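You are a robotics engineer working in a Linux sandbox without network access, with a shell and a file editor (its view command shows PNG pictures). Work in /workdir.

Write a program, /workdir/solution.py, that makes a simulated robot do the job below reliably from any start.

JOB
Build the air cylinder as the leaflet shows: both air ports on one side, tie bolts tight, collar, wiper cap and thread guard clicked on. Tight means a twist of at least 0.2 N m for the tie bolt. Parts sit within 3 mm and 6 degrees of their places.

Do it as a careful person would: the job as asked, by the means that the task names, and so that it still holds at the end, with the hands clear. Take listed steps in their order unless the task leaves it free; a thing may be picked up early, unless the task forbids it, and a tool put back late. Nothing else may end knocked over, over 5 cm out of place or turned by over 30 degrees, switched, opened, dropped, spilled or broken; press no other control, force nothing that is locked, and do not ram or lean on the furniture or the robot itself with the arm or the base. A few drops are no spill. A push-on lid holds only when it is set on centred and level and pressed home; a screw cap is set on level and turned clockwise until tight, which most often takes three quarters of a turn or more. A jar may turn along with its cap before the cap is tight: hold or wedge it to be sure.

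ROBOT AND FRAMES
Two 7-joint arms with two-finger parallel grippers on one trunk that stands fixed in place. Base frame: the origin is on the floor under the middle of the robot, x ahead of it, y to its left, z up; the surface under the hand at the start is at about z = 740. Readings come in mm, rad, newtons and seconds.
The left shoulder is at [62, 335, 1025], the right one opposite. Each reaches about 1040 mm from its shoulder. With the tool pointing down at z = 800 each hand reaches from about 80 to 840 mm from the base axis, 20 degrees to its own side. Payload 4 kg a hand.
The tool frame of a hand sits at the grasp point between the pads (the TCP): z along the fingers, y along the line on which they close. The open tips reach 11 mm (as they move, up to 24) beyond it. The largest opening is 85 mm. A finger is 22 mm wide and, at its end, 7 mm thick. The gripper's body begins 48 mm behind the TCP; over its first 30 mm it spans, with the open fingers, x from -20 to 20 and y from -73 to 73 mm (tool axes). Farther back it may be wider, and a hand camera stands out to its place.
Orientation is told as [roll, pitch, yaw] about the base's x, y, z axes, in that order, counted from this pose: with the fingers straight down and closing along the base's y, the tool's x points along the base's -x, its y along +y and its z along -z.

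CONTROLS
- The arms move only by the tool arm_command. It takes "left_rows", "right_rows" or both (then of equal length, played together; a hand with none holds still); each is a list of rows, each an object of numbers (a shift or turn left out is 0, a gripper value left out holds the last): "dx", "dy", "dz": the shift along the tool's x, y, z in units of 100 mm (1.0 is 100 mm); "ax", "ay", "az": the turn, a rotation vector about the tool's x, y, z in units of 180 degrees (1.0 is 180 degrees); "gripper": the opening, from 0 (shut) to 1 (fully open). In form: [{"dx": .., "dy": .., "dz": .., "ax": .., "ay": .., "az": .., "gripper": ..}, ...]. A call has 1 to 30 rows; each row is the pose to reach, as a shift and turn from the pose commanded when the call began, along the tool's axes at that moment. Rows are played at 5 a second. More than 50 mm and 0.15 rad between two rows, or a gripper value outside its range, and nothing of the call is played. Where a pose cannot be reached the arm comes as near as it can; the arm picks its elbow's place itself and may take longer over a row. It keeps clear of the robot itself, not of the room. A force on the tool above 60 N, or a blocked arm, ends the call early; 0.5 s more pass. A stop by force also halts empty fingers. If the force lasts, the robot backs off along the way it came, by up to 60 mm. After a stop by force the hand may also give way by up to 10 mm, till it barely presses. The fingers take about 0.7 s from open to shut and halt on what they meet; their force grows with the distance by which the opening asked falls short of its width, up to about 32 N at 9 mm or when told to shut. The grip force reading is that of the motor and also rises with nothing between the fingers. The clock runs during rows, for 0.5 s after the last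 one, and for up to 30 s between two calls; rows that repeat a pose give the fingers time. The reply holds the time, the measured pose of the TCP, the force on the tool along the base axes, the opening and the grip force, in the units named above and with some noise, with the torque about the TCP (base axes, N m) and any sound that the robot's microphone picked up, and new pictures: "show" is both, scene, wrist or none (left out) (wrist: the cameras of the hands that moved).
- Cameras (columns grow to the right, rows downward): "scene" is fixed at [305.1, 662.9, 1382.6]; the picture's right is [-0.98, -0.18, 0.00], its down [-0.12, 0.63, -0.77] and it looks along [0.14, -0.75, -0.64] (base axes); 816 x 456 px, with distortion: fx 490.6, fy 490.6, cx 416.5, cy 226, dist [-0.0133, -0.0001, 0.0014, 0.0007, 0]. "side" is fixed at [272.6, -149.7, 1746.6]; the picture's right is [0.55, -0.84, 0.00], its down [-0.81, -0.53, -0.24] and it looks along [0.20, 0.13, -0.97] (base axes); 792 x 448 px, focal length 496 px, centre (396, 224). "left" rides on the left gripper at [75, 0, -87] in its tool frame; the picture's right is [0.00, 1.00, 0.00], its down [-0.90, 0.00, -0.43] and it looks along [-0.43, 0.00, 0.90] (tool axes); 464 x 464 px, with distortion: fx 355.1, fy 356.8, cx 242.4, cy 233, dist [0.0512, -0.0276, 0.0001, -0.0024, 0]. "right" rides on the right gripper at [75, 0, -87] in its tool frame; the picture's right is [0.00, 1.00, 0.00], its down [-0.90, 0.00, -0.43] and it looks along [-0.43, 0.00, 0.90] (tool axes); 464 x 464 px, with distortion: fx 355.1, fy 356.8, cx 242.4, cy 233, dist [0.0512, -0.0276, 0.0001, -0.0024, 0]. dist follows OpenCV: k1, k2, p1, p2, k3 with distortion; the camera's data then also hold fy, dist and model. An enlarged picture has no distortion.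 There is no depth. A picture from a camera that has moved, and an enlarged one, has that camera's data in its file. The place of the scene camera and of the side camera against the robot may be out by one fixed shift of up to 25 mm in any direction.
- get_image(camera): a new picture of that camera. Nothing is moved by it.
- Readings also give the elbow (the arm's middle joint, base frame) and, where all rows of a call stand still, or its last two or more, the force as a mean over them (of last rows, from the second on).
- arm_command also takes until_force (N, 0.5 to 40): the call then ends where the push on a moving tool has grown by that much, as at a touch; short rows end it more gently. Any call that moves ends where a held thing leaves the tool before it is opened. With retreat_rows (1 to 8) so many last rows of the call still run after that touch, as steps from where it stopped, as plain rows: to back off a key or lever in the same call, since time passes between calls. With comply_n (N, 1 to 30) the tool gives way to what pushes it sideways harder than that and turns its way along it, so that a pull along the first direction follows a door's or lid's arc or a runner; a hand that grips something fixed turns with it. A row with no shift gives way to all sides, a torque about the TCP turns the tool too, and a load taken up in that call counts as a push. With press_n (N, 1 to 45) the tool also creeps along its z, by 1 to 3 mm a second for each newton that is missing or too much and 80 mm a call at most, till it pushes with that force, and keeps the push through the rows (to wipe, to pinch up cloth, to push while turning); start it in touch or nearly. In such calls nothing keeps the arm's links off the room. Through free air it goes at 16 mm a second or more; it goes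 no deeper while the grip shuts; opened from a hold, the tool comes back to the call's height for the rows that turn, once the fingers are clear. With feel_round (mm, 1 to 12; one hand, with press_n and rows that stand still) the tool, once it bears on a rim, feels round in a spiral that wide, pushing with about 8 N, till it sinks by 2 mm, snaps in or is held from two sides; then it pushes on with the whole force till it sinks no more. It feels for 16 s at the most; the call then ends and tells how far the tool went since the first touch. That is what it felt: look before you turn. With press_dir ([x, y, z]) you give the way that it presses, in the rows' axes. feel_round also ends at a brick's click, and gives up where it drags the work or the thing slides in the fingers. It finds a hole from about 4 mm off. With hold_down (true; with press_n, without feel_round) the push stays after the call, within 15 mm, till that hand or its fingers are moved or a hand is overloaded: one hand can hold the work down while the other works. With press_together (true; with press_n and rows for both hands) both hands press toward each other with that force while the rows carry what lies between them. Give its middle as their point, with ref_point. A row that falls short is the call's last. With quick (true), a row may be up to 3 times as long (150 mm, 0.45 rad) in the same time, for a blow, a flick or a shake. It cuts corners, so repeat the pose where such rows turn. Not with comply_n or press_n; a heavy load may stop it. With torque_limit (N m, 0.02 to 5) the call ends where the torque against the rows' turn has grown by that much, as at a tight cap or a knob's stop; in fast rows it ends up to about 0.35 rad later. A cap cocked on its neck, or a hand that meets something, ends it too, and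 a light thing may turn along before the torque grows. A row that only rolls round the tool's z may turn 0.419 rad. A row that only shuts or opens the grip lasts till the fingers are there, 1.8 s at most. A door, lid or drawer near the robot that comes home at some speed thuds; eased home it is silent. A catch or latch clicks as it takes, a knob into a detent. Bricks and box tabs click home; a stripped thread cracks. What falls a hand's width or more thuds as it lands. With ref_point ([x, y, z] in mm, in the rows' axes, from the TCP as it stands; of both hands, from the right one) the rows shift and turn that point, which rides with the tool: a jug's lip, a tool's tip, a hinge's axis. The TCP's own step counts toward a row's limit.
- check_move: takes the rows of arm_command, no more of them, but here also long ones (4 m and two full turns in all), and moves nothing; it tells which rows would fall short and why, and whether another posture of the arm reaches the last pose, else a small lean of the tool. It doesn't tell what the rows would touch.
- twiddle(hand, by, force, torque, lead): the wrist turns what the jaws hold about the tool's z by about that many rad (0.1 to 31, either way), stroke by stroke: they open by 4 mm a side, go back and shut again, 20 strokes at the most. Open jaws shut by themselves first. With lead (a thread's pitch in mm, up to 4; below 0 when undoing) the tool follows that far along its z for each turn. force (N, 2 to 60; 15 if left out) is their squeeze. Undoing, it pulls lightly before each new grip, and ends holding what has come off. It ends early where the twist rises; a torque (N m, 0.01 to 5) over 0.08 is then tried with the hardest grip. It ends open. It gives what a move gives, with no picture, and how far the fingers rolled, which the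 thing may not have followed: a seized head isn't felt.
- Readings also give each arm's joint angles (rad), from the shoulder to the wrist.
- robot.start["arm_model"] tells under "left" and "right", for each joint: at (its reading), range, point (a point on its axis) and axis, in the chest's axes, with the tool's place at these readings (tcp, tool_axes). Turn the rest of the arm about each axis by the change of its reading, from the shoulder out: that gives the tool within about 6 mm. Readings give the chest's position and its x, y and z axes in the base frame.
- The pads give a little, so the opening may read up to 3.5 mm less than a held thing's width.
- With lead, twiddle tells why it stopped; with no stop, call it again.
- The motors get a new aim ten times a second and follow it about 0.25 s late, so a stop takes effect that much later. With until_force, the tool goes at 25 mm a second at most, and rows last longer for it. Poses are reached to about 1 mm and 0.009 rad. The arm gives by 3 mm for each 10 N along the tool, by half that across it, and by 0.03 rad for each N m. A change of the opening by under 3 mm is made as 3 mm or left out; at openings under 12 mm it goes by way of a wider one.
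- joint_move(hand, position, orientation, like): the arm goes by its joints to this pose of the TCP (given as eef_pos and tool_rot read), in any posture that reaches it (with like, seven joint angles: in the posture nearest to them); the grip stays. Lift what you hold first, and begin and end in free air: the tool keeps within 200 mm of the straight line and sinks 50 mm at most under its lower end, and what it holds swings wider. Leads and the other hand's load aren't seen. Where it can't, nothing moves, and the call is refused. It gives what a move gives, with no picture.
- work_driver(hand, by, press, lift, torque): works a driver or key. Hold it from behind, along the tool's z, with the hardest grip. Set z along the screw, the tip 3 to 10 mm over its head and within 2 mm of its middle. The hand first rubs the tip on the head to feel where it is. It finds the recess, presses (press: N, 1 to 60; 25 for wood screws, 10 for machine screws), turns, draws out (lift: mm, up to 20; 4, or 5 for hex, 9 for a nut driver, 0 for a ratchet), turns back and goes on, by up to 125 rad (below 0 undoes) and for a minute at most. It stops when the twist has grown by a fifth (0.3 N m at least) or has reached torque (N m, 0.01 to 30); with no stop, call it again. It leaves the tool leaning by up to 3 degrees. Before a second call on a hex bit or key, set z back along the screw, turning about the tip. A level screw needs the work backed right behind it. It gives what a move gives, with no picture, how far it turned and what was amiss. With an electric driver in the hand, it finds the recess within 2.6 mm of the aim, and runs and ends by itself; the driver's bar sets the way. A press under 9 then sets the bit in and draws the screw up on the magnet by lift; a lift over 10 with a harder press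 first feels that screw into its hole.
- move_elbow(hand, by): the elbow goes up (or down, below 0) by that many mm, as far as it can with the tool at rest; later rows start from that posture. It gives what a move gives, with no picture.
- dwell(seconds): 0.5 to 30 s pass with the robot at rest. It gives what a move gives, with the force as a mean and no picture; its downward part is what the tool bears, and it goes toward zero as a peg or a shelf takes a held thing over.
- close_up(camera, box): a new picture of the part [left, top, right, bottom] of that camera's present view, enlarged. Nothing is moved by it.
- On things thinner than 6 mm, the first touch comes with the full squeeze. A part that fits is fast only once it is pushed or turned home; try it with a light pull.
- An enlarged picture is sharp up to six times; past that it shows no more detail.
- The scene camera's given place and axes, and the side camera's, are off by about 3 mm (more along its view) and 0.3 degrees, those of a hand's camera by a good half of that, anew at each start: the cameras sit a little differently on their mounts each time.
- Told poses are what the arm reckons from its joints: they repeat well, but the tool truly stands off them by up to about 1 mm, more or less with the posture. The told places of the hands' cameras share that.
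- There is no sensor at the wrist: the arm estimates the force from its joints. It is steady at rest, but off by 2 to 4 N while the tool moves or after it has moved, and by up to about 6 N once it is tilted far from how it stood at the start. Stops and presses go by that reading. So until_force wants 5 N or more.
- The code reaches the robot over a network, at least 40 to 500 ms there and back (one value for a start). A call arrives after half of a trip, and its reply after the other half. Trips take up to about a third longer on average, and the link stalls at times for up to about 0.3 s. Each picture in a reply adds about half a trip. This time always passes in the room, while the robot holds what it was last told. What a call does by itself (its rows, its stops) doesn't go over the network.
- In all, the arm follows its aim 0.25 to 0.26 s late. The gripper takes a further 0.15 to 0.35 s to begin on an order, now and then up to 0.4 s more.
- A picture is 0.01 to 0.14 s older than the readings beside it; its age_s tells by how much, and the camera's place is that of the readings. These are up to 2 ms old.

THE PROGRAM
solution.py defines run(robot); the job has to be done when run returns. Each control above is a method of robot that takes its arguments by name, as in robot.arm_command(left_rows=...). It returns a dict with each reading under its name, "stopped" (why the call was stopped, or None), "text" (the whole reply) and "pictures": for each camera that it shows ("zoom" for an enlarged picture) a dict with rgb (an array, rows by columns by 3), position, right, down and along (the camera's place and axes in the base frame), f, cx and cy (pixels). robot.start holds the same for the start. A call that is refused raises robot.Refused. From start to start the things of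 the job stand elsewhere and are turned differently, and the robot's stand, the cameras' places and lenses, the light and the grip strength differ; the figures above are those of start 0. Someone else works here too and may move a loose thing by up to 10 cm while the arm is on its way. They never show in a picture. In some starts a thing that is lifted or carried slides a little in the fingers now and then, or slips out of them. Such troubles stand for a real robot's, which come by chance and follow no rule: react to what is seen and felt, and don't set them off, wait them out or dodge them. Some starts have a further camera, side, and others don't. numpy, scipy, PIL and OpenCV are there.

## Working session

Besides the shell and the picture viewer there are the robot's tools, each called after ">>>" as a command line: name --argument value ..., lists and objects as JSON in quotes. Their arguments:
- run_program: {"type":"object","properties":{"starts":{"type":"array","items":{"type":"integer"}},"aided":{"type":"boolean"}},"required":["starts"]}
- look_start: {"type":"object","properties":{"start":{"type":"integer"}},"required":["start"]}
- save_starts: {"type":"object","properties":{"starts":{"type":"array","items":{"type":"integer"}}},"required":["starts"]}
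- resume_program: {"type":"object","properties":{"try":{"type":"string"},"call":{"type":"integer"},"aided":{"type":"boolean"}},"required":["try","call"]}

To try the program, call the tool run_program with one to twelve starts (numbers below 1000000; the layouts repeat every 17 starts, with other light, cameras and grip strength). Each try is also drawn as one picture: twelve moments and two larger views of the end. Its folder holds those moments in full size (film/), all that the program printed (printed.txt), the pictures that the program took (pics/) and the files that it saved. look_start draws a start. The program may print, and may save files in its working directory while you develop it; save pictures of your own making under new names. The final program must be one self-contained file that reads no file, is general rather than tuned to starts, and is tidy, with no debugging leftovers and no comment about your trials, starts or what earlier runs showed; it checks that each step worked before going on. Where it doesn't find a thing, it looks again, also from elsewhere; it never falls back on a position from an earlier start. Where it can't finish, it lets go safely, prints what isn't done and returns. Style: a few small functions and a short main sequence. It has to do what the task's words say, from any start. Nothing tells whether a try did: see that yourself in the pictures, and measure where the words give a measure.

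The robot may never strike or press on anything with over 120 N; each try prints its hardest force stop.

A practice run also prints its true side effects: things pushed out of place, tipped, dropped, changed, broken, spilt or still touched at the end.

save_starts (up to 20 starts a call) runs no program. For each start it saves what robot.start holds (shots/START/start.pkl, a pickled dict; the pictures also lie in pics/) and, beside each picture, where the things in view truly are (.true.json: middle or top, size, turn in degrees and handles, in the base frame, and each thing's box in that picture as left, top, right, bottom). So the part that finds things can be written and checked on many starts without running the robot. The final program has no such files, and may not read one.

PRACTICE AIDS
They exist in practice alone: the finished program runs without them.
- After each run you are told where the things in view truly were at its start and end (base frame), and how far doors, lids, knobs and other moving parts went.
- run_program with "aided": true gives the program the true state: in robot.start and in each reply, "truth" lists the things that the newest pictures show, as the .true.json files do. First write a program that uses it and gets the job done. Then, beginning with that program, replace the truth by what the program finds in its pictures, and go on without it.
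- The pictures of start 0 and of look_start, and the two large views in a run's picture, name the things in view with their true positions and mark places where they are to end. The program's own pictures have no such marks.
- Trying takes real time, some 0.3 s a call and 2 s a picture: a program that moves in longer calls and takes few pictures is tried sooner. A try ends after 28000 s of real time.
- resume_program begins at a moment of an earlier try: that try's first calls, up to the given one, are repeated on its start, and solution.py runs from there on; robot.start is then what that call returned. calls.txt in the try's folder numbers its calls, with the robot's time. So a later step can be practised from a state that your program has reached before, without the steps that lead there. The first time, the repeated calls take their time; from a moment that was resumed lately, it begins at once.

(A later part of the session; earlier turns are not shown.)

```bash
cd /workdir; cat src/g_moves.py
```

```text
# ---------------------------------------------------------------- moving and looking

class Cell:
    """The robot at its bench. One arm works at a time while the other one rests."""

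    def __init__(self, robot):
        self.robot, self.bench = robot, Bench()
        self.arms = Arm(robot, 'left'), Arm(robot, 'right')
        self.faults = Trouble, robot.Refused
        self.views = []      # those of the last survey
        self.witness = None  # the arm that last located the cylinder; the two arms reckon a little differently

    def change_over(self, arm):
        return 0.5 * (gap(arm.at, arm.rest) < 10)

    def park(self, but=None):
        for arm in self.arms[::-1]:
            if arm is not but and gap(arm.at, arm.rest) > 10:
                self.swing(arm, arm.rest, tool(np.pi), None if arm.load else OPEN)

    def travel(self, arm, at, R, opening=None):
        self.park(but=arm)
        self.swing(arm, at, R, opening)

    def swing(self, arm, at, R, opening):
        """Goes up, across by the joints on a path that is clear, and carefully down to a pose."""
        relief = self.bench.relief()
        points = np.vstack([cloud(OPEN, 0)[0][::3], *(arm.load.solids() if arm.load else [])])

        def route(at, R, floor, inward):
            way = way_up(arm, at, R, points, floor)
            top, tipped = way[-1]
            inside = top + inward * unit(([400, 0, 0] - top) * [1, 1, 0])
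            return (way[-1:] if np.allclose(tipped, R) else way) + [(inside, tipped)] * (inward > 0)

        for floor, inward in ((CRUISE, 0), (CRUISE + 40, 0), (CRUISE + 40, 60), (CRUISE + 80, 90)):
            for stop, tipped in route(*arm.aim, floor, inward):
                if np.linalg.norm(stop - arm.at) > 3:
                    arm.move(stop, tipped)
            *down, top = route(at, R, floor, inward)
            if relief.crowding(placed(points, *arm.poses(np.linspace(arm.joints, arm.posture(*top), 24)))).max() < 1:
                break
        arm.jump(*top, arm.posture(*top))
        for pose in down[::-1] + [(at, R)]:
            if arm.move(*pose, touch=12, opening=opening):
                raise arm.mishap('something is in the way of the hand')


def survey(cell, count):
    """Pictures the bench from above with both hands, and takes note of what stands where.

    Surveys in a row are made from different places, and every other one trusts nothing that was found before.
    """
    R, views, shift = tool(np.pi, -0.445), [], ((0, 0), (-50, 60), (20, -50))[count % 3]
    cell.park()
    for arm, places in zip(cell.arms, (((450, 180), (700, 180), (450, -80)), ((700, -100), (720, -360), (450, -350)))):
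        for place in places:
            at = np.append(np.add(place, shift), 1190) - R @ CAMERA
            cell.travel(arm, at, arm.within_reach(at, R), OPEN)
            views.append(arm.picture())
        arm.grey = np.median([view.grey for view in views[-3:]], 0)
    cell.views = views
    cell.bench.update(views, afresh=count % 2)


def examine(cell, name, near):
    """Looks at a place from three sides. Returns the part in whatever pose it has there, or None."""
    arms, views = cell.arms, []
    for _ in range(3):
        cost, arm, at, R = plan_look(cell, arms, near, SPINS, (0.1, 0.3, -0.1, -0.3), (300, 340, 380), views)
        if np.isfinite(cost):
            cell.travel(arm, at, R, OPEN)
            arms, views = [arm], views + [arm.zoom(near[None], 130)]
    score, part = cell.bench.identify(views, name, near) if views else (0, None)
    return part if score > 0.22 else None


def retrieve(cell, name):
    """Finds out where and how the loose parts of this name lie, after one may have been dropped or knocked over."""
    bench = cell.bench
    doubtful = [part for part in bench.loose if part.name == name and part.gauge is not KNOB]
    for part in doubtful[:]:
        bench.remove(part)
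        seen = examine(cell, name, part.middle)
        if seen:
            bench.add(seen)
            doubtful.remove(part)
    for near in bench.hints(cell.views, name) if name in bench.missing() else []:
        seen = name in bench.missing() and examine(cell, name, near)
        if seen:
            bench.add(seen)
    for part in doubtful:
        if name in bench.missing():
            bench.add(part)


def look(cell, arm, part, reach, play):
    """A close look at a part: its pose, how well that fits, and the picture."""
    view = arm.zoom(part.showpiece(), reach + 4)
    view.hide(cell.bench.in_front_of(part, part.point([0, 0, part.shape.face[2]])[2]))
    view.hide(arm.held().solids() if arm.load else [])
    at, Q, score = view.fit(part.gauge, part.at, part.Q, reach, play)
    return Part(part.name, at, Q), score, view


def locate_cylinder(cell, arm):
    """Measures where the cylinder stands, if the arm's camera has enough of it in sight."""
    anchor = cell.bench.anchor()
    seen, score, view = look(cell, arm, anchor, 6, (2, 2, 0.4, 0, 0, 0.03))
    if view.in_sight(anchor) > 0.2:
        if score < 0.3:
            raise Trouble('the cylinder does not stand where it stood')
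        cell.bench.shift_cylinder(anchor, seen.at, seen.Q)
        cell.witness = arm


def view_cylinder(cell, arms, target, yaws=SPINS):
    """Brings the camera of one of the arms to bear on a point of the cylinder, locates it, and returns that arm."""
    _, arm, at, R = plan_look(cell, arms, target, yaws, (0.3, 0.15, 0.45, 0), (210, 250, 290, 330))
    cell.travel(arm, at, R, OPEN)
    locate_cylinder(cell, arm)
    return arm


def calibrate(cell, arm):
    """Finds how the arm's camera truly sits on its mount, by looking at one part from four sides."""
    def plan(part):
        return [plan_look(cell, [arm], part.point([0, 0, part.shape.face[2]]), SPINS[6 * k:6 * k + 5], (0, 0.2, -0.2, -0.4),
                          np.array([0, 30, -30, 70]) + (190, 260)[k % 2]) for k in range(4)]

    def misses(x):
        spots = []
        for picture, spot in sightings:
            told, true = View(picture), View(picture, x[:6])
            spots.append(true.eye + true.axes @ told.axes.T @ (spot - told.eye) - x[6:])
        return np.r_[np.ravel(spots) / 0.2, x[:3] / 2, x[3:6] / 0.25, (x[8] - part.point(mark)[2]) / 0.5]

    names = 'base', 'head', 'piston disc', 'guide ring', 'magnet ring'
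    parts = [p for p in cell.bench.built + cell.bench.loose if p.name in names]
    part = min(parts, key=lambda p: max(gap(p.at, arm.shoulder), 560) + 150 * (not p.shape.plate))
    mark, sightings, arm.correction = [0, 0, part.shape.face[2]], [], np.zeros(6)
    for cost, _, at, R in plan(part):
        if np.isfinite(cost):
            cell.travel(arm, at, R, OPEN)
            seen, score, view = look(cell, arm, part, 9, (3, 3, 3, 0.003, 0.003, 0.05))
            if score < 0.2:
                raise Trouble(f'the {part.name} is not where it was')
            sightings.append((view.told, seen.point(mark)))
    if len(sightings) < 3:
        raise Trouble(f'the {part.name} cannot be seen from enough sides')
    arm.correction = least_squares(misses, np.r_[np.zeros(6), sightings[0][1]]).x[:6]


def measure_load(arm):
    """Measures how the held part sits in the fingers."""
    part = arm.held()
    soft = RECIPES[part.name].squeeze and not RECIPES[part.name].inside
    squash = arm.R @ np.diag([1, (arm.width / 2 + 0.4) / part.shape.radius if soft else 1, 1]) @ arm.R.T
    play = (1.5, 1, 1.5, 0, 0, 0) if part.gauge is KNOB else (1.5, 1, 1.5, 0.015, 0.05, 0.015)
    view = arm.zoom(part.showpiece(), 10)
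    at, Q, score = view.fit(part.gauge, part.at, squash @ part.Q, 5, play, 4.5, arm.R)
    if score < 0.35:
        at, Q, score = view.fit(part.gauge, part.at, squash @ part.Q, 7, play, 13.5, arm.R)
    if not credible(view, Part(part.name, at, Q), score) and (RECIPES[part.name].squeeze or score < 0.25):
        raise Trouble(f'the {part.name} is not seen in the fingers')
    arm.carry(Part(part.name, at, Rotation.from_matrix(np.linalg.solve(squash, Q)).as_matrix()))
    if part.gauge is KNOB:
        measure_tip(arm)


def find_tip(view, bolt):
    """The held bolt swung about its knob to where the view shows its tip, and the score."""
    knob = bolt.point([0, 0, GRIP_ON_KNOB])

    def swung(end):
        Q = turn(np.cross(bolt.Q[:, 2], unit(knob - end))) @ bolt.Q
        return knob - GRIP_ON_KNOB * Q[:, 2], Q

    at, Q = swung(view.search(bolt.shape, bolt.at, bolt.Q, 20, pivot=GRIP_ON_KNOB)[0])
    found = []
    for offset in (0, 16, -16):  # one end of the thread is easily taken for the other
        sight = at + offset * Q[:, 2] - view.eye
        guess = view.eye + sight * ((at - view.eye) @ Q[:, 2]) / (sight @ Q[:, 2])
        end, score = view.search(THREAD, *swung(guess), 7, GRIP_ON_KNOB)
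        seen = Part(bolt.name, *swung(end))
        goes_on = view.search(STUB, seen.point([0, 0, -16]), seen.Q, 0)[1]
        found.append((score - max(goes_on, 0) / 2, seen))
    return max(found, key=lambda t: t[0])


def measure_tip(arm):
    """Measures where a held bolt points to. Its tip is seen against three backgrounds, lest their edges mislead."""
    (home, R), layers = arm.aim, []
    for shift in sorted((45, -45, 80, -80), key=lambda y: arm.strain(home + y * R[:, 1], R) + abs(y) / 50)[:2] + [0]:
        arm.move(home + shift * R[:, 1])
        view = arm.zoom(arm.held().point([(0, 0, -10), (0, 0, 20)]), 22)
        layers.append(view.rgb)
    view.layers = layers
    score, bolt = find_tip(view, arm.held())
    if score < 0.2:
        raise Trouble('the tip of the bolt is not seen')
    arm.carry(bolt)


def pick(cell, part, plan):
    """Looks at a part once more from close by, grips it and lifts it."""
    arm, recipe, lift = plan.arm, plan.recipe, clearing(part) * UP
    at, R = tool_pose(plan.grasp, part)
    arm.release = spread(part.name, recipe)
    cell.travel(arm, at + lift, R, arm.release)
    seen, score, view = look(cell, arm, part, 8 if part.upright else 4, (2, 2, 0.2, 0, 0, 0.05 * bool(part.shape.plate)))
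    if not credible(view, seen, score):
        raise Trouble(f'the {part.name} is not where it was')
    part.at, part.Q = seen.at, seen.Q
    at, R = tool_pose(plan.grasp, part)
    into_bore = recipe.inside or recipe.wall
    outward = part.Q[:, 2] * np.sign(part.Q[2, 2]) if into_bore else UP
    arm.move(at + lift - 10 * UP, R)
    for depth in ([-14] if outward[2] < 0.99 else []) + [4 if recipe.inside else 0]:
        if arm.move(at - depth * outward, step=4, touch=6) and (arm.at - at) @ outward > 2.5:
            raise arm.mishap(f'the fingers do not get down round the {part.name}')
    arm.grip(recipe.squeeze)
    if abs(arm.width - max(recipe.width, recipe.squeeze)) > 2.5 + 0.06 * recipe.width:
        arm.grip(arm.release)
        raise arm.mishap(f'the fingers missed the {part.name}')
    cell.bench.remove(part)
    arm.carry(part)
    arm.hold, arm.source = arm.width, (part, arm.at, arm.R)
    arm.move(at + 20 * UP, step=5)
    arm.move(at + lift, step=15)


def lower(arm, height, slop):
    """Lowers the held part to a height, feeling for the hole if it meets a rim. Tells whether it got near enough."""
    for feel in (False,) if arm.load.name == 'tie bolt' else (False, True):
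        if feel:
            arm.press(8, feel_round=4)
        arm.move(arm.aim[0] - max(arm.held().at[2] - height, 0) * UP, step=3, touch=6)
        if arm.held().at[2] < height + slop:
            return True
    return False


def put(cell, plan, goal, entry):
    """Lowers the held part from the height `entry` to the pose that `goal()` gives, and lets go of it."""
    arm, recipe, name = plan.arm, plan.recipe, plan.arm.load.name

    def pose(height):
        return tool_pose(arm.load, goal().raised(height - goal().at[2]), plan.spin)

    on_cylinder = cell.bench.flush_with(goal())
    cell.travel(arm, *pose(entry + 12))
    for _ in range(3):
        if on_cylinder or goal().upright and name in LONG:
            measure_load(arm)
        if on_cylinder:
            locate_cylinder(cell, arm)
        aim = goal().at[2] + recipe.aim + plan.rise
        arm.move(*pose(max(entry, aim) + 5), step=15)
        if lower(arm, aim, recipe.slop + plan.rise / 2):
            break
        arm.rise(entry + 12 - arm.held().at[2])
    else:
        raise Trouble(f'the {name} does not go in')
    if recipe.clicks and not recipe.free:
        arm.press(25)
    arm.let_go()


def set_aside(cell, part, plan, goal):
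    """Carries a part to another place on the table."""
    pick(cell, part, plan)
    put(cell, replace(plan, recipe=replace(plan.recipe, aim=-3, slop=8 if goal.upright else 20)), lambda: goal, goal.at[2])
    cell.bench.add(goal if goal.upright else examine(cell, goal.name, goal.middle) or goal)


def put_back(cell):
    """Returns whatever is held to where it was taken from, as it was gripped or else as it has been seen since."""
    for arm in cell.arms:
        if arm.load:
            part, *gripped = arm.source
            for at, R in (gripped, tool_pose(arm.load, part)):
                cell.travel(arm, at + clearing(part) * UP, R)
                if lower(arm, part.at[2] - 3, 12):
                    break
            cell.bench.add(part)
            arm.let_go()


def set_down(cell):
    """Lowers whatever is still held onto what is below it."""
    for arm in cell.arms:
        if arm.load:
            arm.move(arm.at - (arm.held().at[2] - TABLE) * UP, step=5, touch=6)
            arm.let_go()
```

```bash
cd /workdir; cat src/h_job.py
```

```text
# ---------------------------------------------------------------- the job

# The steps of the leaflet: each part, and where it sits above the underside of the base.
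STACK = (('barrel seal', 34), ('bumper ring', 40), ('piston rod', 24.5), ('piston seal', 53.7), ('guide ring', 63),
         ('magnet ring', 73), ('piston seal', 81), ('piston disc', 89.7), ('collar', 98), ('barrel', 38),
         ('stepped seal', 128), ('head', 131))
TOP = (('guide bush', 152), ('wiper cap', 169), ('thread guard', 185))
CROSSWISE = (0, 2, 1, 3)  # the corners of the head, in the order in which their bolts are worked on
BOLT_START = 30           # the height of a bolt's tip where its thread takes
RUN_DOWN = 33.5           # how far a bolt turns until it is about to bear on the head
TIGHT = 0.32              # N m
ATTEMPTS = 8


def seat(bench, name, height, corner=None):
    """The pose that a part is to have on the cylinder."""
    anchor = bench.anchor()
    place = np.zeros(3) if corner is None else rz(corner * np.pi / 2) @ HOLE
    return Part(name, np.append(anchor.point(place)[:2], bench.base.at[2] + height), anchor.Q)


def seated(part, goal):
    twist = abs(heading(part.Q @ goal.Q.T)) if part.shape.plate else 0
    return abs(part.at[2] - goal.at[2]) < 3 and gap(part.at, goal.at) < 5 and tilt(part.Q) < 0.08 and twist < 0.022


def over_seat(view, home):
    """The pose at or above its seat in which the view shows a part best, and the score.

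    A short part may hang askew, and a wide ring may also have slid off the axis and dipped into what is below.
    """
    def settle(guesses, reach):
        part = max((judge(view, guess, reach) for guess in guesses), key=lambda t: t[0])[1]
        at, Q, _ = view.fit(part.gauge, part.at, part.Q, 1, (0.4, 0.4, 2, 0.03, 0.03, 0.03))
        sunk = home.at[2] - at[2] + part.shape.radius * tilt(Q)
        score, part = judge(view, Part(home.name, at, Q), 0)
        return score * (sunk < 2.5 + slack or tilt(Q) < 0.08), part

    slack = 8 if RECIPES[home.name].inside else 0
    found = [settle([home.raised(h) for h in np.arange(-3, 48, 1.5)], 0.7)]
    if found[0][0] < (0.4 if slack else 0.25) and home.shape.height < 20:
        askew = product(range(-6, 10, 3) if slack else range(0, 44, 3), range(0, slack + 1, 4), SPINS[::3], (0.15, 0.3))
        found.append(settle([Part(home.name, home.at + rz(a) @ [-off, 0, h + slope * home.shape.radius], rz(a) @ ry(slope))
                             for h, off, a, slope in askew], 2.5))
    return max(found, key=lambda t: t[0])


def inspect(cell, goal):
    """Looks for a part on the cylinder, from a second side unless it is seen in the pose that `goal()` gives."""
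    face, yaws, found = goal().shape.face[2] * UP, SPINS, [(0.18, None)]
    for _ in range(2):
        arm = view_cylinder(cell, cell.arms, goal().at + face + 10 * UP, yaws)
        home = goal()
        view = arm.zoom(np.vstack([home.showpiece(), home.raised(45).showpiece()]), 6)
        score, part = over_seat(view.hide(cell.bench.in_front_of(None, (home.at + face)[2])), home)
        found.append((score * (1.3 if seated(part, home) else 1), part))
        if score > 0.18 and seated(part, home):
            break
        yaws = yaws[np.cos(yaws - heading(arm.R @ DOWN)) < 0.4]
    return max(found, key=lambda t: t[0])[1]


def press_home(cell, part, home, force):
    """Pushes a part down with the tips of the fingers, which straddle the rod; one of them meets its high side."""
    opening, top = 2 * part.shape.face[0] + 2.3, part.shape.height
    above = part.at[2] - home.at[2] + 20
    hand, spins = cloud(opening + 10, opening), np.array([rz(a) for a in SPINS])
    relief, options = cell.bench.relief(cell.bench.flush_with(part)), []
    for arm, lean in product(cell.arms, (0, 0.3, -0.3, 0.56, -0.56, 0.7, -0.7)):
        R = spins @ tool(0, lean)
        at = home.at + top * UP - R @ [11 * np.sign(lean), 0, tip(opening)]
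        costs = effort(arm, relief, at, R, hand, above) + cell.change_over(arm) + 20 * abs(spins[..., 0] @ part.Q[:, 2])
        options.append((costs.min(), arm, at[costs.argmin()], R[costs.argmin()]))
    cost, arm, at, R = min(options, key=lambda t: t[0])
    if np.isfinite(cost):
        cell.travel(arm, at + above * UP, R, opening + 11)
        arm.grip(opening)
        arm.move(at - 3 * UP, step=3, touch=6)
        arm.press(force)
        arm.rise(15)
        arm.grip(opening + 11)


def best_plan(cell, parts, goal, entry):
    """The plan for that one of the parts which is best brought to the goal, and the part. A fallen one comes first."""
    options = [(plan_carry(cell, part, goal, entry, RECIPES[part.name]), part) for part in parts]
    return min(options, key=lambda t: t[0].cost + 12 * t[1].upright)


def fetch(cell, goal, astray=None):
    """Carries a loose part to the cylinder; by way of the table if it has fallen over, or if one arm can't.

    `astray` is a part that sits badly on the cylinder, and is to be set on anew.
    """
    bench, name = cell.bench, goal().name
    entry = max(s[:, 2].max() for part in bench.built for s in part.solids())
    if not astray and name in bench.missing():
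        raise Trouble(f'a {name} is not found')
    seen = astray and astray.shape.colour is not METAL and examine(cell, name, astray.middle)
    if seen and np.linalg.norm(seen.middle - astray.middle) < 12:
        astray = seen
    for detours_left in (2, 1, 0):
        plan, part = best_plan(cell, [astray] if astray else [p for p in bench.loose if p.name == name], goal(), entry)
        bar = plan.cost + 8 if not part.upright and name != 'tie bolt' else plan.cost - 6
        if astray and plan.arm or bar < 2 or not detours_left:
            break
        detour, spot = plan_aside(cell, part)
        if detour.cost + 12 * (not spot or not spot.upright) >= bar:
            break
        set_aside(cell, part, detour, spot)
        astray = None
    if plan.arm is None:
        if part.shape.reversible and tilt(part.Q) > 1.3:
            part.at, part.Q = part.reversed()
        raise Trouble(f'no arm can bring the {name} to the cylinder')
    if cell.witness is not plan.arm:
        view_cylinder(cell, [plan.arm], bench.anchor().point([0, 0, 40]))
    pick(cell, part, plan)
    put(cell, plan, goal, entry)


def mount(cell, attempt, name, height, corner=None):
    """Sets one part in its place and checks that it sits there."""
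    def goal():
        return seat(cell.bench, name, height, corner)

    def unclicked():
        return RECIPES[name].clicks and attempt < 3 and not any('snap' in arm.sounds for arm in cell.arms)

    part = inspect(cell, goal) if attempt else None
    if part is None or attempt % 2 == 0 and not seated(part, goal()):
        for arm in cell.arms:
            arm.sounds = ''
        if attempt and part is None:
            retrieve(cell, name)
        fetch(cell, goal, part)
        part = inspect(cell, goal)
    if part and (unclicked() or not seated(part, goal())) and name != 'tie bolt':
        press_home(cell, part, goal(), min(25 + 5 * attempt, 40))
        part = inspect(cell, goal)
    if part is None:
        raise Trouble(f'the {name} is not seen on the cylinder')
    if not seated(part, goal()) or unclicked():
        raise Trouble(f'the {name} is not home')
    cell.bench.built.append(Part(name, goal().at, rz(heading(part.Q))))


def screw(cell, bolt, angle):
    """Turns a bolt clockwise by `angle`, or until it is tight. Returns how far it went and whether it is tight."""
    grasp, spins = upright_grasp('tie bolt', 0, 151, 24.8), np.array([rz(a) for a in SPINS])
    at, R = tool_pose(grasp, bolt, spins)
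    relief = cell.bench.relief([bolt] + cell.bench.flush_with(bolt))
    costs = np.array([effort(arm, relief, at, R, cloud(38, 24.6), 30) + cell.change_over(arm)
                      + arm.strain(at, rz(1.3) @ R) + arm.strain(at, rz(-1.3) @ R) for arm in cell.arms])
    i, k = np.unravel_index(costs.argmin(), costs.shape)
    arm = cell.arms[i]
    cell.travel(arm, at[k] + 30 * UP, R[k], 38)
    locate_cylinder(cell, arm)
    if arm.move(tool_pose(grasp, bolt)[0], step=4, touch=6):
        raise arm.mishap('the fingers do not get down round the knob')
    turned, stopped = 0, ''
    while angle - turned > 0.2 and not stopped:
        reply = cell.robot.twiddle(hand=arm.hand, by=float(min(angle - turned, 31)), force=25, torque=TIGHT, lead=1)
        turned, stopped = turned + reply['fingers rolled'], arm.read(reply)
        bolt.at = bolt.at - reply['fingers rolled'] / (2 * np.pi) * UP
    arm.rise(25)
    return turned, 'torque' in stopped


def tighten(cell, attempt):
    """Runs the bolts down, then goes round them crosswise until none of them gives any more."""
    bolts = [part for part in cell.bench.built if part.name == 'tie bolt']
    for bolt in bolts:
        left = RUN_DOWN - (cell.bench.base.at[2] + BOLT_START - bolt.at[2]) * 2 * np.pi
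        if left > 1:
            screw(cell, bolt, left)
    for _ in range(8):
        results = [screw(cell, bolt, 2.5) for bolt in bolts]
        if all(tight and turned < 1 for turned, tight in results):
            return
    raise Trouble('the bolts do not get tight')


def get_ready(cell, attempt):
    """Finds the parts, calibrates the cameras, and brings the base within reach of both arms if it is far off."""
    for arm in cell.arms:
        arm.read(cell.robot.move_elbow(hand=arm.hand, by=100))
    survey(cell, attempt)
    for name in cell.bench.missing() * bool(cell.bench.built):
        retrieve(cell, name)
    if cell.bench.missing():
        raise Trouble('not found: ' + ', '.join(cell.bench.missing()))
    for arm in cell.arms[::-1]:
        if not arm.correction.any():
            calibrate(cell, arm)
    base = cell.bench.base
    if remoteness(cell, base.at) > 80:
        plan, spot = plan_aside(cell, base)
        if plan.arm and remoteness(cell, spot.at) < remoteness(cell, base.at) - 50:
            set_aside(cell, base, plan, spot)


def persist(cell, task, *args):
    """Carries out a task. After a trouble it empties the hand, looks the bench over, and tries again."""
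    for attempt in range(ATTEMPTS):
        try:
            put_back(cell)
            if attempt and task is not get_ready:
                survey(cell, attempt - 1)
            return task(cell, attempt, *args)
        except cell.faults as fault:
            print(f'Trouble: {fault}')
    raise Trouble('it went wrong too often')


def leave(cell):
    """Lets go of whatever is held, and takes the hands clear."""
    for step in (put_back, set_down, Cell.park):
        try:
            step(cell)
        except cell.faults as fault:
            print(f'Trouble: {fault}')


def run(robot):
    cell = Cell(robot)
    steps = [('find the parts', get_ready)]
    steps += [(f'mount the {name}', mount, name, height) for name, height in STACK]
    steps += [(f'set in tie bolt {k + 1}', mount, 'tie bolt', BOLT_START, corner) for k, corner in enumerate(CROSSWISE)]
    steps += [('tighten the tie bolts', tighten)]
    steps += [(f'mount the {name}', mount, name, height) for name, height in TOP]
    try:
        while steps:
            persist(cell, *steps[0][1:])
            steps.pop(0)
        print('The cylinder is assembled.')
    except Trouble:
        print('Not done: ' + '; '.join(step[0] for step in steps))
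    finally:
        leave(cell)
```

```bash
cd /workdir; cat src/e_arm.py; cat t27.py; python3 t27.py "bumper ring" | tail -70
```

```text
# ---------------------------------------------------------------- the arms

CAMERA = np.array([75.0, 0.0, -87.0])
OPTICS = np.array([[0, 1, 0], [-0.9024, 0, -0.431], [-0.431, 0, 0.9024]])  # the camera's right, down and along
UPPER_ARM, FOREARM, WRIST, EASY_REACH = 420.8, 314.3, 309.5, 722
SHOULDER_TORQUE = 33.8  # N m, the most that leaves enough for lifting
OPEN = 85


def tip(opening):
    """How far the finger tips stand beyond the TCP."""
    return np.sqrt(57.15 ** 2 - (opening / 2 - 5.5) ** 2) - 32.25


def gripper(opening, end, step=np.inf, inset=0):
    """Solids of the hand in the tool frame, with the finger tips at `end`."""
    w = opening / 2
    finger = ((11, w + inset, w + 8, end - 14, end), (11, w + inset, w + 13, end - 38, end - 14),
              (18, w + inset, w + 30, -48, end - 36), (18, 42, 50 + 0.55 * w, -66, -48), (18, 42, 66 + 0.17 * w, -96, -66))
    body = ((-20, 20), (-42, 42), (-103, -48)), ((-55, -27), (-18, 18), (-121, -85)), ((65, 99), (-15, 15), (-119, -85))
    wrist = box((30, 77), (-48, 48), (-165, -140), 2 * step), np.vstack([circle(r, z) for r, z in (
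        (38, -103), (38, -140), (46, -170), (46, -220), (50, -290), (50, -360))])
    return ([box((-x, x), (side * a, side * b), (low, high), step) for x, a, b, low, high in finger for side in (-1, 1)]
            + [box(*spans, step) for spans in body] + list(wrist))


class Arm:
    """An arm with its gripper and camera.

    `load` is the part that it holds, in the tool frame, at the opening `hold`; `release` is the opening that lets it go;
    `source` is that part as it lay, with the pose in which it was gripped.
    """

    def __init__(self, robot, hand):
        self.robot, self.hand, side = robot, hand, 1 if hand == 'left' else -1
        self.shoulder = robot.start['chest position'] + np.array([60, 330 * side, 0])
        self.rest, self.other_rest = np.array([240, 330 * side, 1120]), np.array([240, -330 * side, 1120])
        self.signs = np.array([-side, 1, side, 1, side, 1, side])
        self.lens, self.correction, self.grey = robot.start['pictures'][hand], np.zeros(6), None
        self.load, self.hold, self.release, self.source = None, 0, OPEN, None
        self.sounds, self.mishaps, self.mount = '', [], LEVEL
        self.read(robot.start)
        self.mount = self.poses(self.joints[None])[1][0].T @ self.R

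    def read(self, reply, aim=None):
        """Takes in a reply. `aim` is the pose that was commanded, and is kept unless the tool has not got there."""
        self.at = np.array(reply[self.hand + '_eef_pos'])
        self.R = Rotation.from_euler('xyz', reply[self.hand + '_tool_rot']).as_matrix() @ DOWN
        self.aim = aim if aim and not reply['stopped'] and np.linalg.norm(aim[0] - self.at) < 2.5 else (self.at, self.R)
        self.joints, self.width = reply[self.hand + '_joint angles'] * self.signs, reply[self.hand + '_width']
        self.sounds += str(reply.get('heard', ''))
        if self.load and self.width < self.hold - 4:
            name = self.load.name
            self.grip(min(self.hold + 8, OPEN))
            raise Trouble(f'the {name} slipped out of the fingers')
        return reply['stopped'] or ''

    def poses(self, joints):
        """The tool poses for rows of joint angles."""
        upper = Rotation.from_euler('ZYZ', joints[:, :3])
        fore = upper * Rotation.from_euler('Y', joints[:, 3:4])
        R = (fore * Rotation.from_euler('ZYZ', joints[:, 4:])).as_matrix() @ self.mount
        return self.shoulder + UPPER_ARM * upper.apply(UP) + FOREARM * fore.apply(UP) + WRIST * R[..., 2], R

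    def posture(self, at, R):
        """The joint angles, elbow up, for one tool pose or for many."""
        d = at - WRIST * R[..., 2] - self.shoulder
        elbow = np.arccos(np.clip(((d * d).sum(-1) - UPPER_ARM ** 2 - FOREARM ** 2) / (2 * UPPER_ARM * FOREARM), -1, 1))
        swing = np.arctan2(d[..., 1], d[..., 0])
        lift = np.arctan2(gap(d, 0), d[..., 2]) - np.arctan2(FOREARM * np.sin(elbow), UPPER_ARM + FOREARM * np.cos(elbow))
        fore = Rotation.from_euler('ZY', np.stack([swing, lift + elbow], -1))
        wrist = (fore.inv() * Rotation.from_matrix(R @ self.mount.T)).as_euler('ZYZ')
        return np.concatenate([np.stack([swing, lift, 0 * lift, elbow], -1), wrist], -1)

    def elbow(self, at, R):
        return self.shoulder + UPPER_ARM * Rotation.from_euler('ZY', self.posture(at, R)[..., :2]).apply(UP)

    def strain(self, at, R, weight=0):
        """Zero for a comfortable pose, more near the arm's limits or after a mishap there, infinite beyond the limits."""
        elbow, twist, bend, roll = np.moveaxis(abs(self.posture(at, R)[..., 3:]), -1, 0)
        wrist = at - WRIST * R[..., 2]
        apart = np.minimum(gap(at, self.other_rest), gap(wrist, self.other_rest))
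        torque = (30.6 * gap(wrist, self.shoulder) + (10 + weight) * gap(at, self.shoulder)) / 1000
        room = np.array([elbow - 0.25, 2.5 - elbow, (2.8 - twist) / 3, (bend - 0.25) / 1.5, 1.97 - bend, (2.8 - roll) / 1.5,
                         apart / 300 - 0.7, (SHOULDER_TORQUE - torque) / 5])
        mishaps = sum((gap(at, place) < 40) & ((R * axes).sum((-2, -1)) > 2.85) for place, axes in self.mishaps)
        return np.where(room.min(0) > 0, 2 * np.maximum(0, 0.4 - room).sum(0) + mishaps, np.inf)

    def mishap(self, text):
        """A trouble that may be due to the present pose, which is less liked from now on."""
        self.mishaps.append((self.at, self.R))
        return Trouble(text)

    def within_reach(self, at, R):
        """The orientation tipped, wrist toward the shoulder, until the arm reaches the place in it."""
        for _ in range(2):
            d = at - WRIST * R[..., 2] - self.shoulder
            axis, excess = np.cross(R[..., 2], unit(d)), np.linalg.norm(d, axis=-1) - EASY_REACH
            R = turn(axis * np.clip(excess / WRIST / (axis * axis).sum(-1), 0, 0.5)[..., None]) @ R
        return R

    def play(self, path, opening=None, **options):
        """Runs through tool poses, and returns why it stopped early, if it did."""
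        for first in range(0, len(path), 30):
            rows, (start, axes) = [], self.aim
            for at, R in path[first:first + 30]:
                shift, spin = (at - start) @ axes / 100, Rotation.from_matrix(axes.T @ R).as_rotvec() / np.pi
                rows.append(dict(zip(('dx', 'dy', 'dz', 'ax', 'ay', 'az'), [*shift.tolist(), *spin.tolist()])))
            if opening is not None:
                rows[0]['gripper'] = min(float(opening) / OPEN, 1.0)
            reply = self.robot.arm_command(**{self.hand + '_rows': rows}, **options)
            stopped = self.read(reply, (at, R))
            if stopped:
                return stopped
        return ''

    def move(self, at, R=None, step=40, touch=None, opening=None):
        """Goes straight to a pose. With `touch` (N) it stops on contact, and tells whether it did.

        The force reading wanders, so a contact far from the goal counts only when it is met twice.
        """
        R, met = self.aim[1] if R is None else R, np.inf
        for _ in range(5):
            start, axes = self.aim
            spin = Rotation.from_matrix(R @ axes.T).as_rotvec()
            n = int(max(np.linalg.norm(at - start) / step, np.linalg.norm(spin) / 0.14)) + 1
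            path = [(start + (at - start) * k / n, turn(spin * k / n) @ axes) for k in [*range(1, n + 1), n]]
            stopped = self.play(path, opening, **({'until_force': touch} if touch else {}))
            short = np.linalg.norm(at - self.at)
            if touch and 'force' in stopped:
                if short < 9 or short > met - 4:
                    return True
                met = short
            elif stopped and 'held thing' not in stopped:
                raise self.mishap(stopped)
            elif not stopped and (short < 2.5 or touch and short < 6):
                return short >= 2.5 and touch < 10
        raise self.mishap(f'the {self.hand} hand falls short of its goal')

    def jump(self, at, R, joints, splits=2):
        """Goes to a pose by the joints; in stages, and at last in straight steps, if the swing is refused."""
        try:
            stopped = self.read(self.robot.joint_move(
                hand=self.hand, position=at.tolist(), like=(joints * self.signs).tolist(),
                orientation=Rotation.from_matrix(R @ DOWN).as_euler('xyz').tolist()), (at, R))
        except self.robot.Refused:
            way = np.linspace(self.joints, joints, 5)[1:]
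            poses = list(zip(*self.poses(way)))
            if splits:
                self.jump(*poses[1], way[1], splits - 1)
                return self.jump(at, R, joints, splits - 1)
            for pose in poses[:-1] + [(at, R)]:
                self.move(*pose)
            return
        if stopped and 'held thing' not in stopped:
            raise self.mishap(stopped)
        if stopped:
            self.jump(at, R, joints)

    def rise(self, height):
        self.move(self.aim[0] + height * UP, step=8)

    def grip(self, opening):
        self.load = None
        self.play([self.aim] * 4, opening)

    def let_go(self):
        self.grip(self.release)
        self.rise(25)

    def press(self, force, **options):
        """Pushes straight down with a steady force."""
        self.play([self.aim] * 9, press_n=force, press_dir=(-UP @ self.R).tolist(), **options)
        self.aim = self.at, self.R

    def carry(self, part):
        """Takes note of where the held part is."""
        self.load = Part(part.name, (part.at - self.at) @ self.R, self.R.T @ part.Q)

    def held(self):
        return Part(self.load.name, self.at + self.R @ self.load.at, self.R @ self.load.Q)

    def solids(self):
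        return [self.at + solid @ self.R.T for solid in gripper(self.width, tip(self.width) + 1)[:11]]

    def picture(self):
        return View(self.robot.get_image(camera=self.hand)['pictures'][self.hand], self.correction).hide_hand(self.solids())

    def zoom(self, points, margin):
        """An enlarged picture of these points and of so many mm round them."""
        d = ((points - self.at) @ self.R - CAMERA) @ OPTICS.T
        scale, side = self.lens['f'] / d[:, 2:].clip(20), len(self.lens['rgb']) - 1
        uv = [self.lens['cx'], self.lens['cy']] + scale * d[:, :2]
        low, high = (uv - margin * scale).min(0).clip(0, side), (uv + margin * scale).max(0).clip(0, side)
        size = int(max(side / 6, *(high - low)))
        left, top = ((low + high - size) / 2).clip(0, side - size).astype(int).tolist()
        reply = self.robot.close_up(camera=self.hand, box=[left, top, left + size, top + size])
        return View(reply['pictures']['zoom'], self.correction, self.grey).hide_hand(self.solids())
import glob,re,sys
name=sys.argv[1]
for f in sorted(glob.glob('runs/03[2-9]*/log.txt')+glob.glob('runs/0[4-9]*/log.txt')):
    L=open(f).read().split('\n')
    for i,l in enumerate(L):
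        if l.startswith('>> pick '+name):
            seg=[]
            for m in L[i+1:]:
                if m.startswith(('>> pick','====','>> inspect')): break
                seg.append(m)
            k=next((j for j,m in enumerate(seg) if 'fit '+name in m),None)
            if k is None: continue
            calls=[m for m in seg[k:] if m.startswith('  #') and ' p[' in m]
            def P(m): return float(re.search(r'p\[.*?, .*?, (.*?)\]',m).group(1)), float(re.search(r'F\[.*?, .*?, (.*?)\]',m).group(1)), float(re.search(r' w([\d.]+)',m).group(1))
            if len(calls)<4: continue
            a,b,c=P(calls[1]),P(calls[2]),P(calls[3])
            fits=[re.search(r'moved (\[.*?\]).*score (\S+) col (\S+)',m).groups() for m in seg[k+1:] if 'fit '+name in m]
            tr=[m[12:50] for m in seg if m.startswith('!!')]
            print(f[5:-8].replace('start',''),l.split(']')[1].split()[0][0],l.split()[-3],'z',a[0],'rise',round(b[0]-a[0],1),'F',round(b[1]-a[1],1),'w',b[2],c[2],re.sub(r'\s+',' ',' '.join(fits[0])) if fits else '','THUD'*any('thud' in m for m in seg),*tr)
032_34 l 0.07 z 765.9 rise 0.2 F -0.3 w 30.4 30.4 [-1.5 -0.79 -1.86] 0.67 0.61 
032_35 l 0.07 z 765.6 rise 0.7 F 0.3 w 32.0 32.0 [-0.4 -0.66 -0.1 ] 0.63 0.75 
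032_36 r 0.0 z 764.6 rise 0.5 F 0.8 w 30.4 30.4 [-0.36 -0.44 0.75] 0.60 0.89 
032_37 l 0.0 z 765.2 rise 0.5 F -0.9 w 30.3 30.3 [-1.97 0.5 -1.76] 0.62 0.70 
033_34 l 0.15 z 766.4 rise 0.8 F 2.3 w 32.5 32.0 [-0.05 -0.41 0.2 ] 0.66 0.62 
033_35 l 0.07 z 765.7 rise 0.2 F 1.4 w 30.0 30.0 [-0.23 -0.21 -0.44] 0.62 0.71 
033_36 r 0.0 z 764.4 rise 1.5 F 2.6 w 29.5 29.5 [ 0.43 -0.68 0.46] 0.61 0.87 
033_37 l 0.0 z 765.1 rise 0.5 F 2.0 w 30.3 30.3 [-0.23 0.6 -1.4 ] 0.64 0.72 
035_38 l 0.07 z 765.9 rise 0.6 F 2.1 w 32.0 32.0 [-0.43 -0.31 -1.42] 0.66 0.78 
035_39 l 0.0 z 765.4 rise 1.2 F 0.9 w 32.4 32.4 [-0.46 0.05 -1.23] 0.68 0.80 
035_40 l 0.0 z 765.0 rise 1.1 F 2.4 w 32.4 32.4 [-0.64 -1.16 -1.61] 0.68 0.82 
035_41 r 0.0 z 765.0 rise 0.6 F 2.6 w 32.4 32.4 [-0.06 1.03 -1.08] 0.67 0.58 
036_43 l 0.15 z 766.6 rise 0.8 F 1.6 w 32.0 32.0 [ 0.3 0.39 -0.55] 0.66 0.67 
036_45 r 0.0 z 765.6 rise 0.2 F 0.8 w 30.0 30.0 [-0.01 0.98 -1.87] 0.69 0.44 
036_48 l 0.07 z 765.3 rise 0.5 F -0.4 w 32.0 32.0 [-0.69 -0.6 -0.11] 0.66 0.70 
037_51 l 0.15 z 766.2 rise 0.8 F 1.9 w 32.0 32.0 [-0.05 -0.56 0.07] 0.69 0.57 
037_53 r 0.0 z 765.4 rise -0.2 F 0.4 w 31.9 31.9 [0.23 0.1 0.51] 0.60 0.89 
037_56 l 0.0 z 764.8 rise 0.3 F 0.0 w 30.8 30.8 [ 1.15 -0.6 -3.43] 0.68 0.83 
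037_58 r 0.07 z 765.7 rise 0.5 F 1.2 w 32.4 32.4 [-0.14 1.36 -1.64] 0.65 0.59 
037_59 r 0.3 z 768.1 rise 1.3 F 4.4 w 32.5 31.3 [2.78 1.26 1.13] 0.05 0.04  the bumper ring is not seen in the fin
037_59 r 0.3 z 767.6 rise 0.4 F 0.5 w 32.5 32.5 [-0.69 -0.2 -0.62] 0.68 0.42 
037_61 r 0.0 z 764.8 rise 0.8 F 1.8 w 31.9 31.9 [ 0.36 -0.05 -0.03] 0.65 0.54 
037_63 r 0.15 z 766.5 rise 1.1 F 2.2 w 32.5 32.5 [-0.08 1.07 -1.08] 0.66 0.72 
037_66 r 0.07 z 766.4 rise 0.9 F -0.8 w 32.9 32.4 [-0.5 -0.02 -1.69] 0.62 0.38 
038_69 l 0.15 z 766.4 rise 0.7 F 0.4 w 30.4 30.4  
038_71 l 0.0 z 765.0 rise 0.8 F 1.4 w 30.9 30.9  THUD
038_72 r 0.0 z 764.5 rise 0.5 F 1.8 w 32.3 32.3  THUD r ring slipped out of the fingers
038_73 l 0.0 z 764.5 rise 0.7 F 0.6 w 32.1 32.1  THUD
038_76 r 0.3 z 767.4 rise 1.5 F 2.3 w 31.9 32.3  THUD
038_77 l 0.3 z 767.0 rise 1.5 F 2.4 w 32.1 32.3  THUD
039_74 l 0.07 z 765.6 rise 1.0 F 1.6 w 32.8 32.3 [-0.58 0.08 -0.74] 0.66 0.83 
039_78 r 0.07 z 766.4 rise 0.3 F 2.8 w 32.3 32.3 [-1.23 0.4 -1.75] 0.65 0.78 
039_79 l 0.07 z 765.4 rise 1.2 F 2.3 w 32.4 32.4 [-1.62 0.05 -2.21] 0.66 0.73 
039_80 r 0.15 z 766.5 rise 0.8 F 4.3 w 32.5 32.5 [-0.7 1.14 -0.96] 0.64 0.76 
039_81 r 0.0 z 764.6 rise 0.2 F -0.1 w 31.3 31.3 [-2.56 -0.69 -8.97] 0.28 0.06  the bumper ring is not seen in the fin
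039_81 r 0.07 z 765.5 rise 0.6 F 2.0 w 30.7 30.7 [-0.04 -0.01 -0.03] 0.68 0.63 
039_82 l 0.15 z 766.4 rise 0.7 F 1.2 w 32.5 32.5 [-1.33 -0.06 -0.82] 0.63 0.73 
039_83 r 0.07 z 765.3 rise 0.5 F 0.3 w 32.5 32.5 [-1.13 0.38 -1.88] 0.65 0.74 
039_84 l 0.07 z 765.6 rise 0.3 F 0.9 w 32.4 32.4 [ 0.25 0.68 -1.2 ] 0.67 0.76 
040_85 l 0.15 z 766.2 rise 0.5 F 1.2 w 32.0 32.0 [-0.38 -0.57 0.04] 0.69 0.55 
040_86 l 0.15 z 766.6 rise 1.3 F 0.5 w 30.4 30.4 [ 0.2 -0.11 -0.42] 0.69 0.75 
040_87 r 0.0 z 765.0 rise 0.2 F 0.0 w 31.2 31.2 [-0.47 -0.67 -6.63] 0.25 0.06  the bumper ring is not seen in the fin
040_87 l 0.07 z 765.1 rise 0.9 F 1.8 w 30.4 30.4 [-0.67 0.11 -0.65] 0.63 0.86 
040_89 l 0.15 z 766.2 rise 0.7 F 1.8 w 32.3 32.3 [-1.43 -0.51 -1.2 ] 0.67 0.61 
040_90 l 0.0 z 765.4 rise 0.8 F 2.8 w 32.9 32.4 [-1.06 -0.01 -0.21] 0.70 0.79 
040_92 r 0.07 z 765.2 rise 0.0 F 0.1 w 31.1 31.1 [ 1.18 -5.96 4.05] 0.16 0.07  the bumper ring is not seen in the fin
040_92 r 0.15 z 765.8 rise 0.4 F 0.3 w 30.8 30.8 [ 0.52 2.14 -0.98] 0.76 0.29 
047_100 r 0.07 z 765.3 rise 1.0 F 2.6 w 31.7 31.7 [-1.31 0.4 -0.68] 0.59 0.38 
047_101 l 0.07 z 765.0 rise 1.3 F 1.8 w 29.9 29.9 [ 0.25 0.55 -1.25] 0.70 0.76 
047_102 l 0.15 z 767.0 rise 0.8 F 3.0 w 30.3 30.3 [ 6.78 -0.15 2.78] 0.14 0.05 THUD the bumper ring is not seen in the fin
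047_102 l 0.3 z 767.2 rise 2.3 F 4.3 w 32.0 30.9 [2.14 0.62 0.58] 0.05 0.04  the bumper ring is not seen in the fin
047_102 l 0.3 z 767.6 rise 2.2 F 5.2 w 32.0 30.9 [2.53 0.28 1.21] 0.06 0.04  the bumper ring is not seen in the fin
047_102 l 0.3 z 767.2 rise 0.4 F 1.6 w 32.0 32.0 [-1.65 -0.42 -0.93] 0.63 0.60 
047_103 l 0.15 z 766.6 rise 0.1 F 0.0 w 31.3 31.3 [ 6.2 -0.65 1.82] 0.16 0.05  the bumper ring is not seen in the fin
047_103 l 0.15 z 765.7 rise 0.7 F -0.4 w 30.8 30.8 [-1.72 0.01 -2.14] 0.67 0.65 
047_104 r 0.0 z 765.6 rise -0.1 F -1.1 w 32.1 30.3 [-0.98 -0.01 -2.79] 0.59 0.87 
047_105 l 0.0 z 764.8 rise 0.5 F 3.2 w 30.4 30.4 [-1.05 0.21 -0.39] 0.61 0.76 
047_106 l 0.15 z 765.8 rise 0.5 F 2.3 w 32.8 32.4 [-1.49 0.13 -1.29] 0.66 0.64 
047_108 l 0.07 z 765.9 rise 0.6 F 1.9 w 32.5 32.5 [-0.69 -0.46 -1.58] 0.69 0.82 
```

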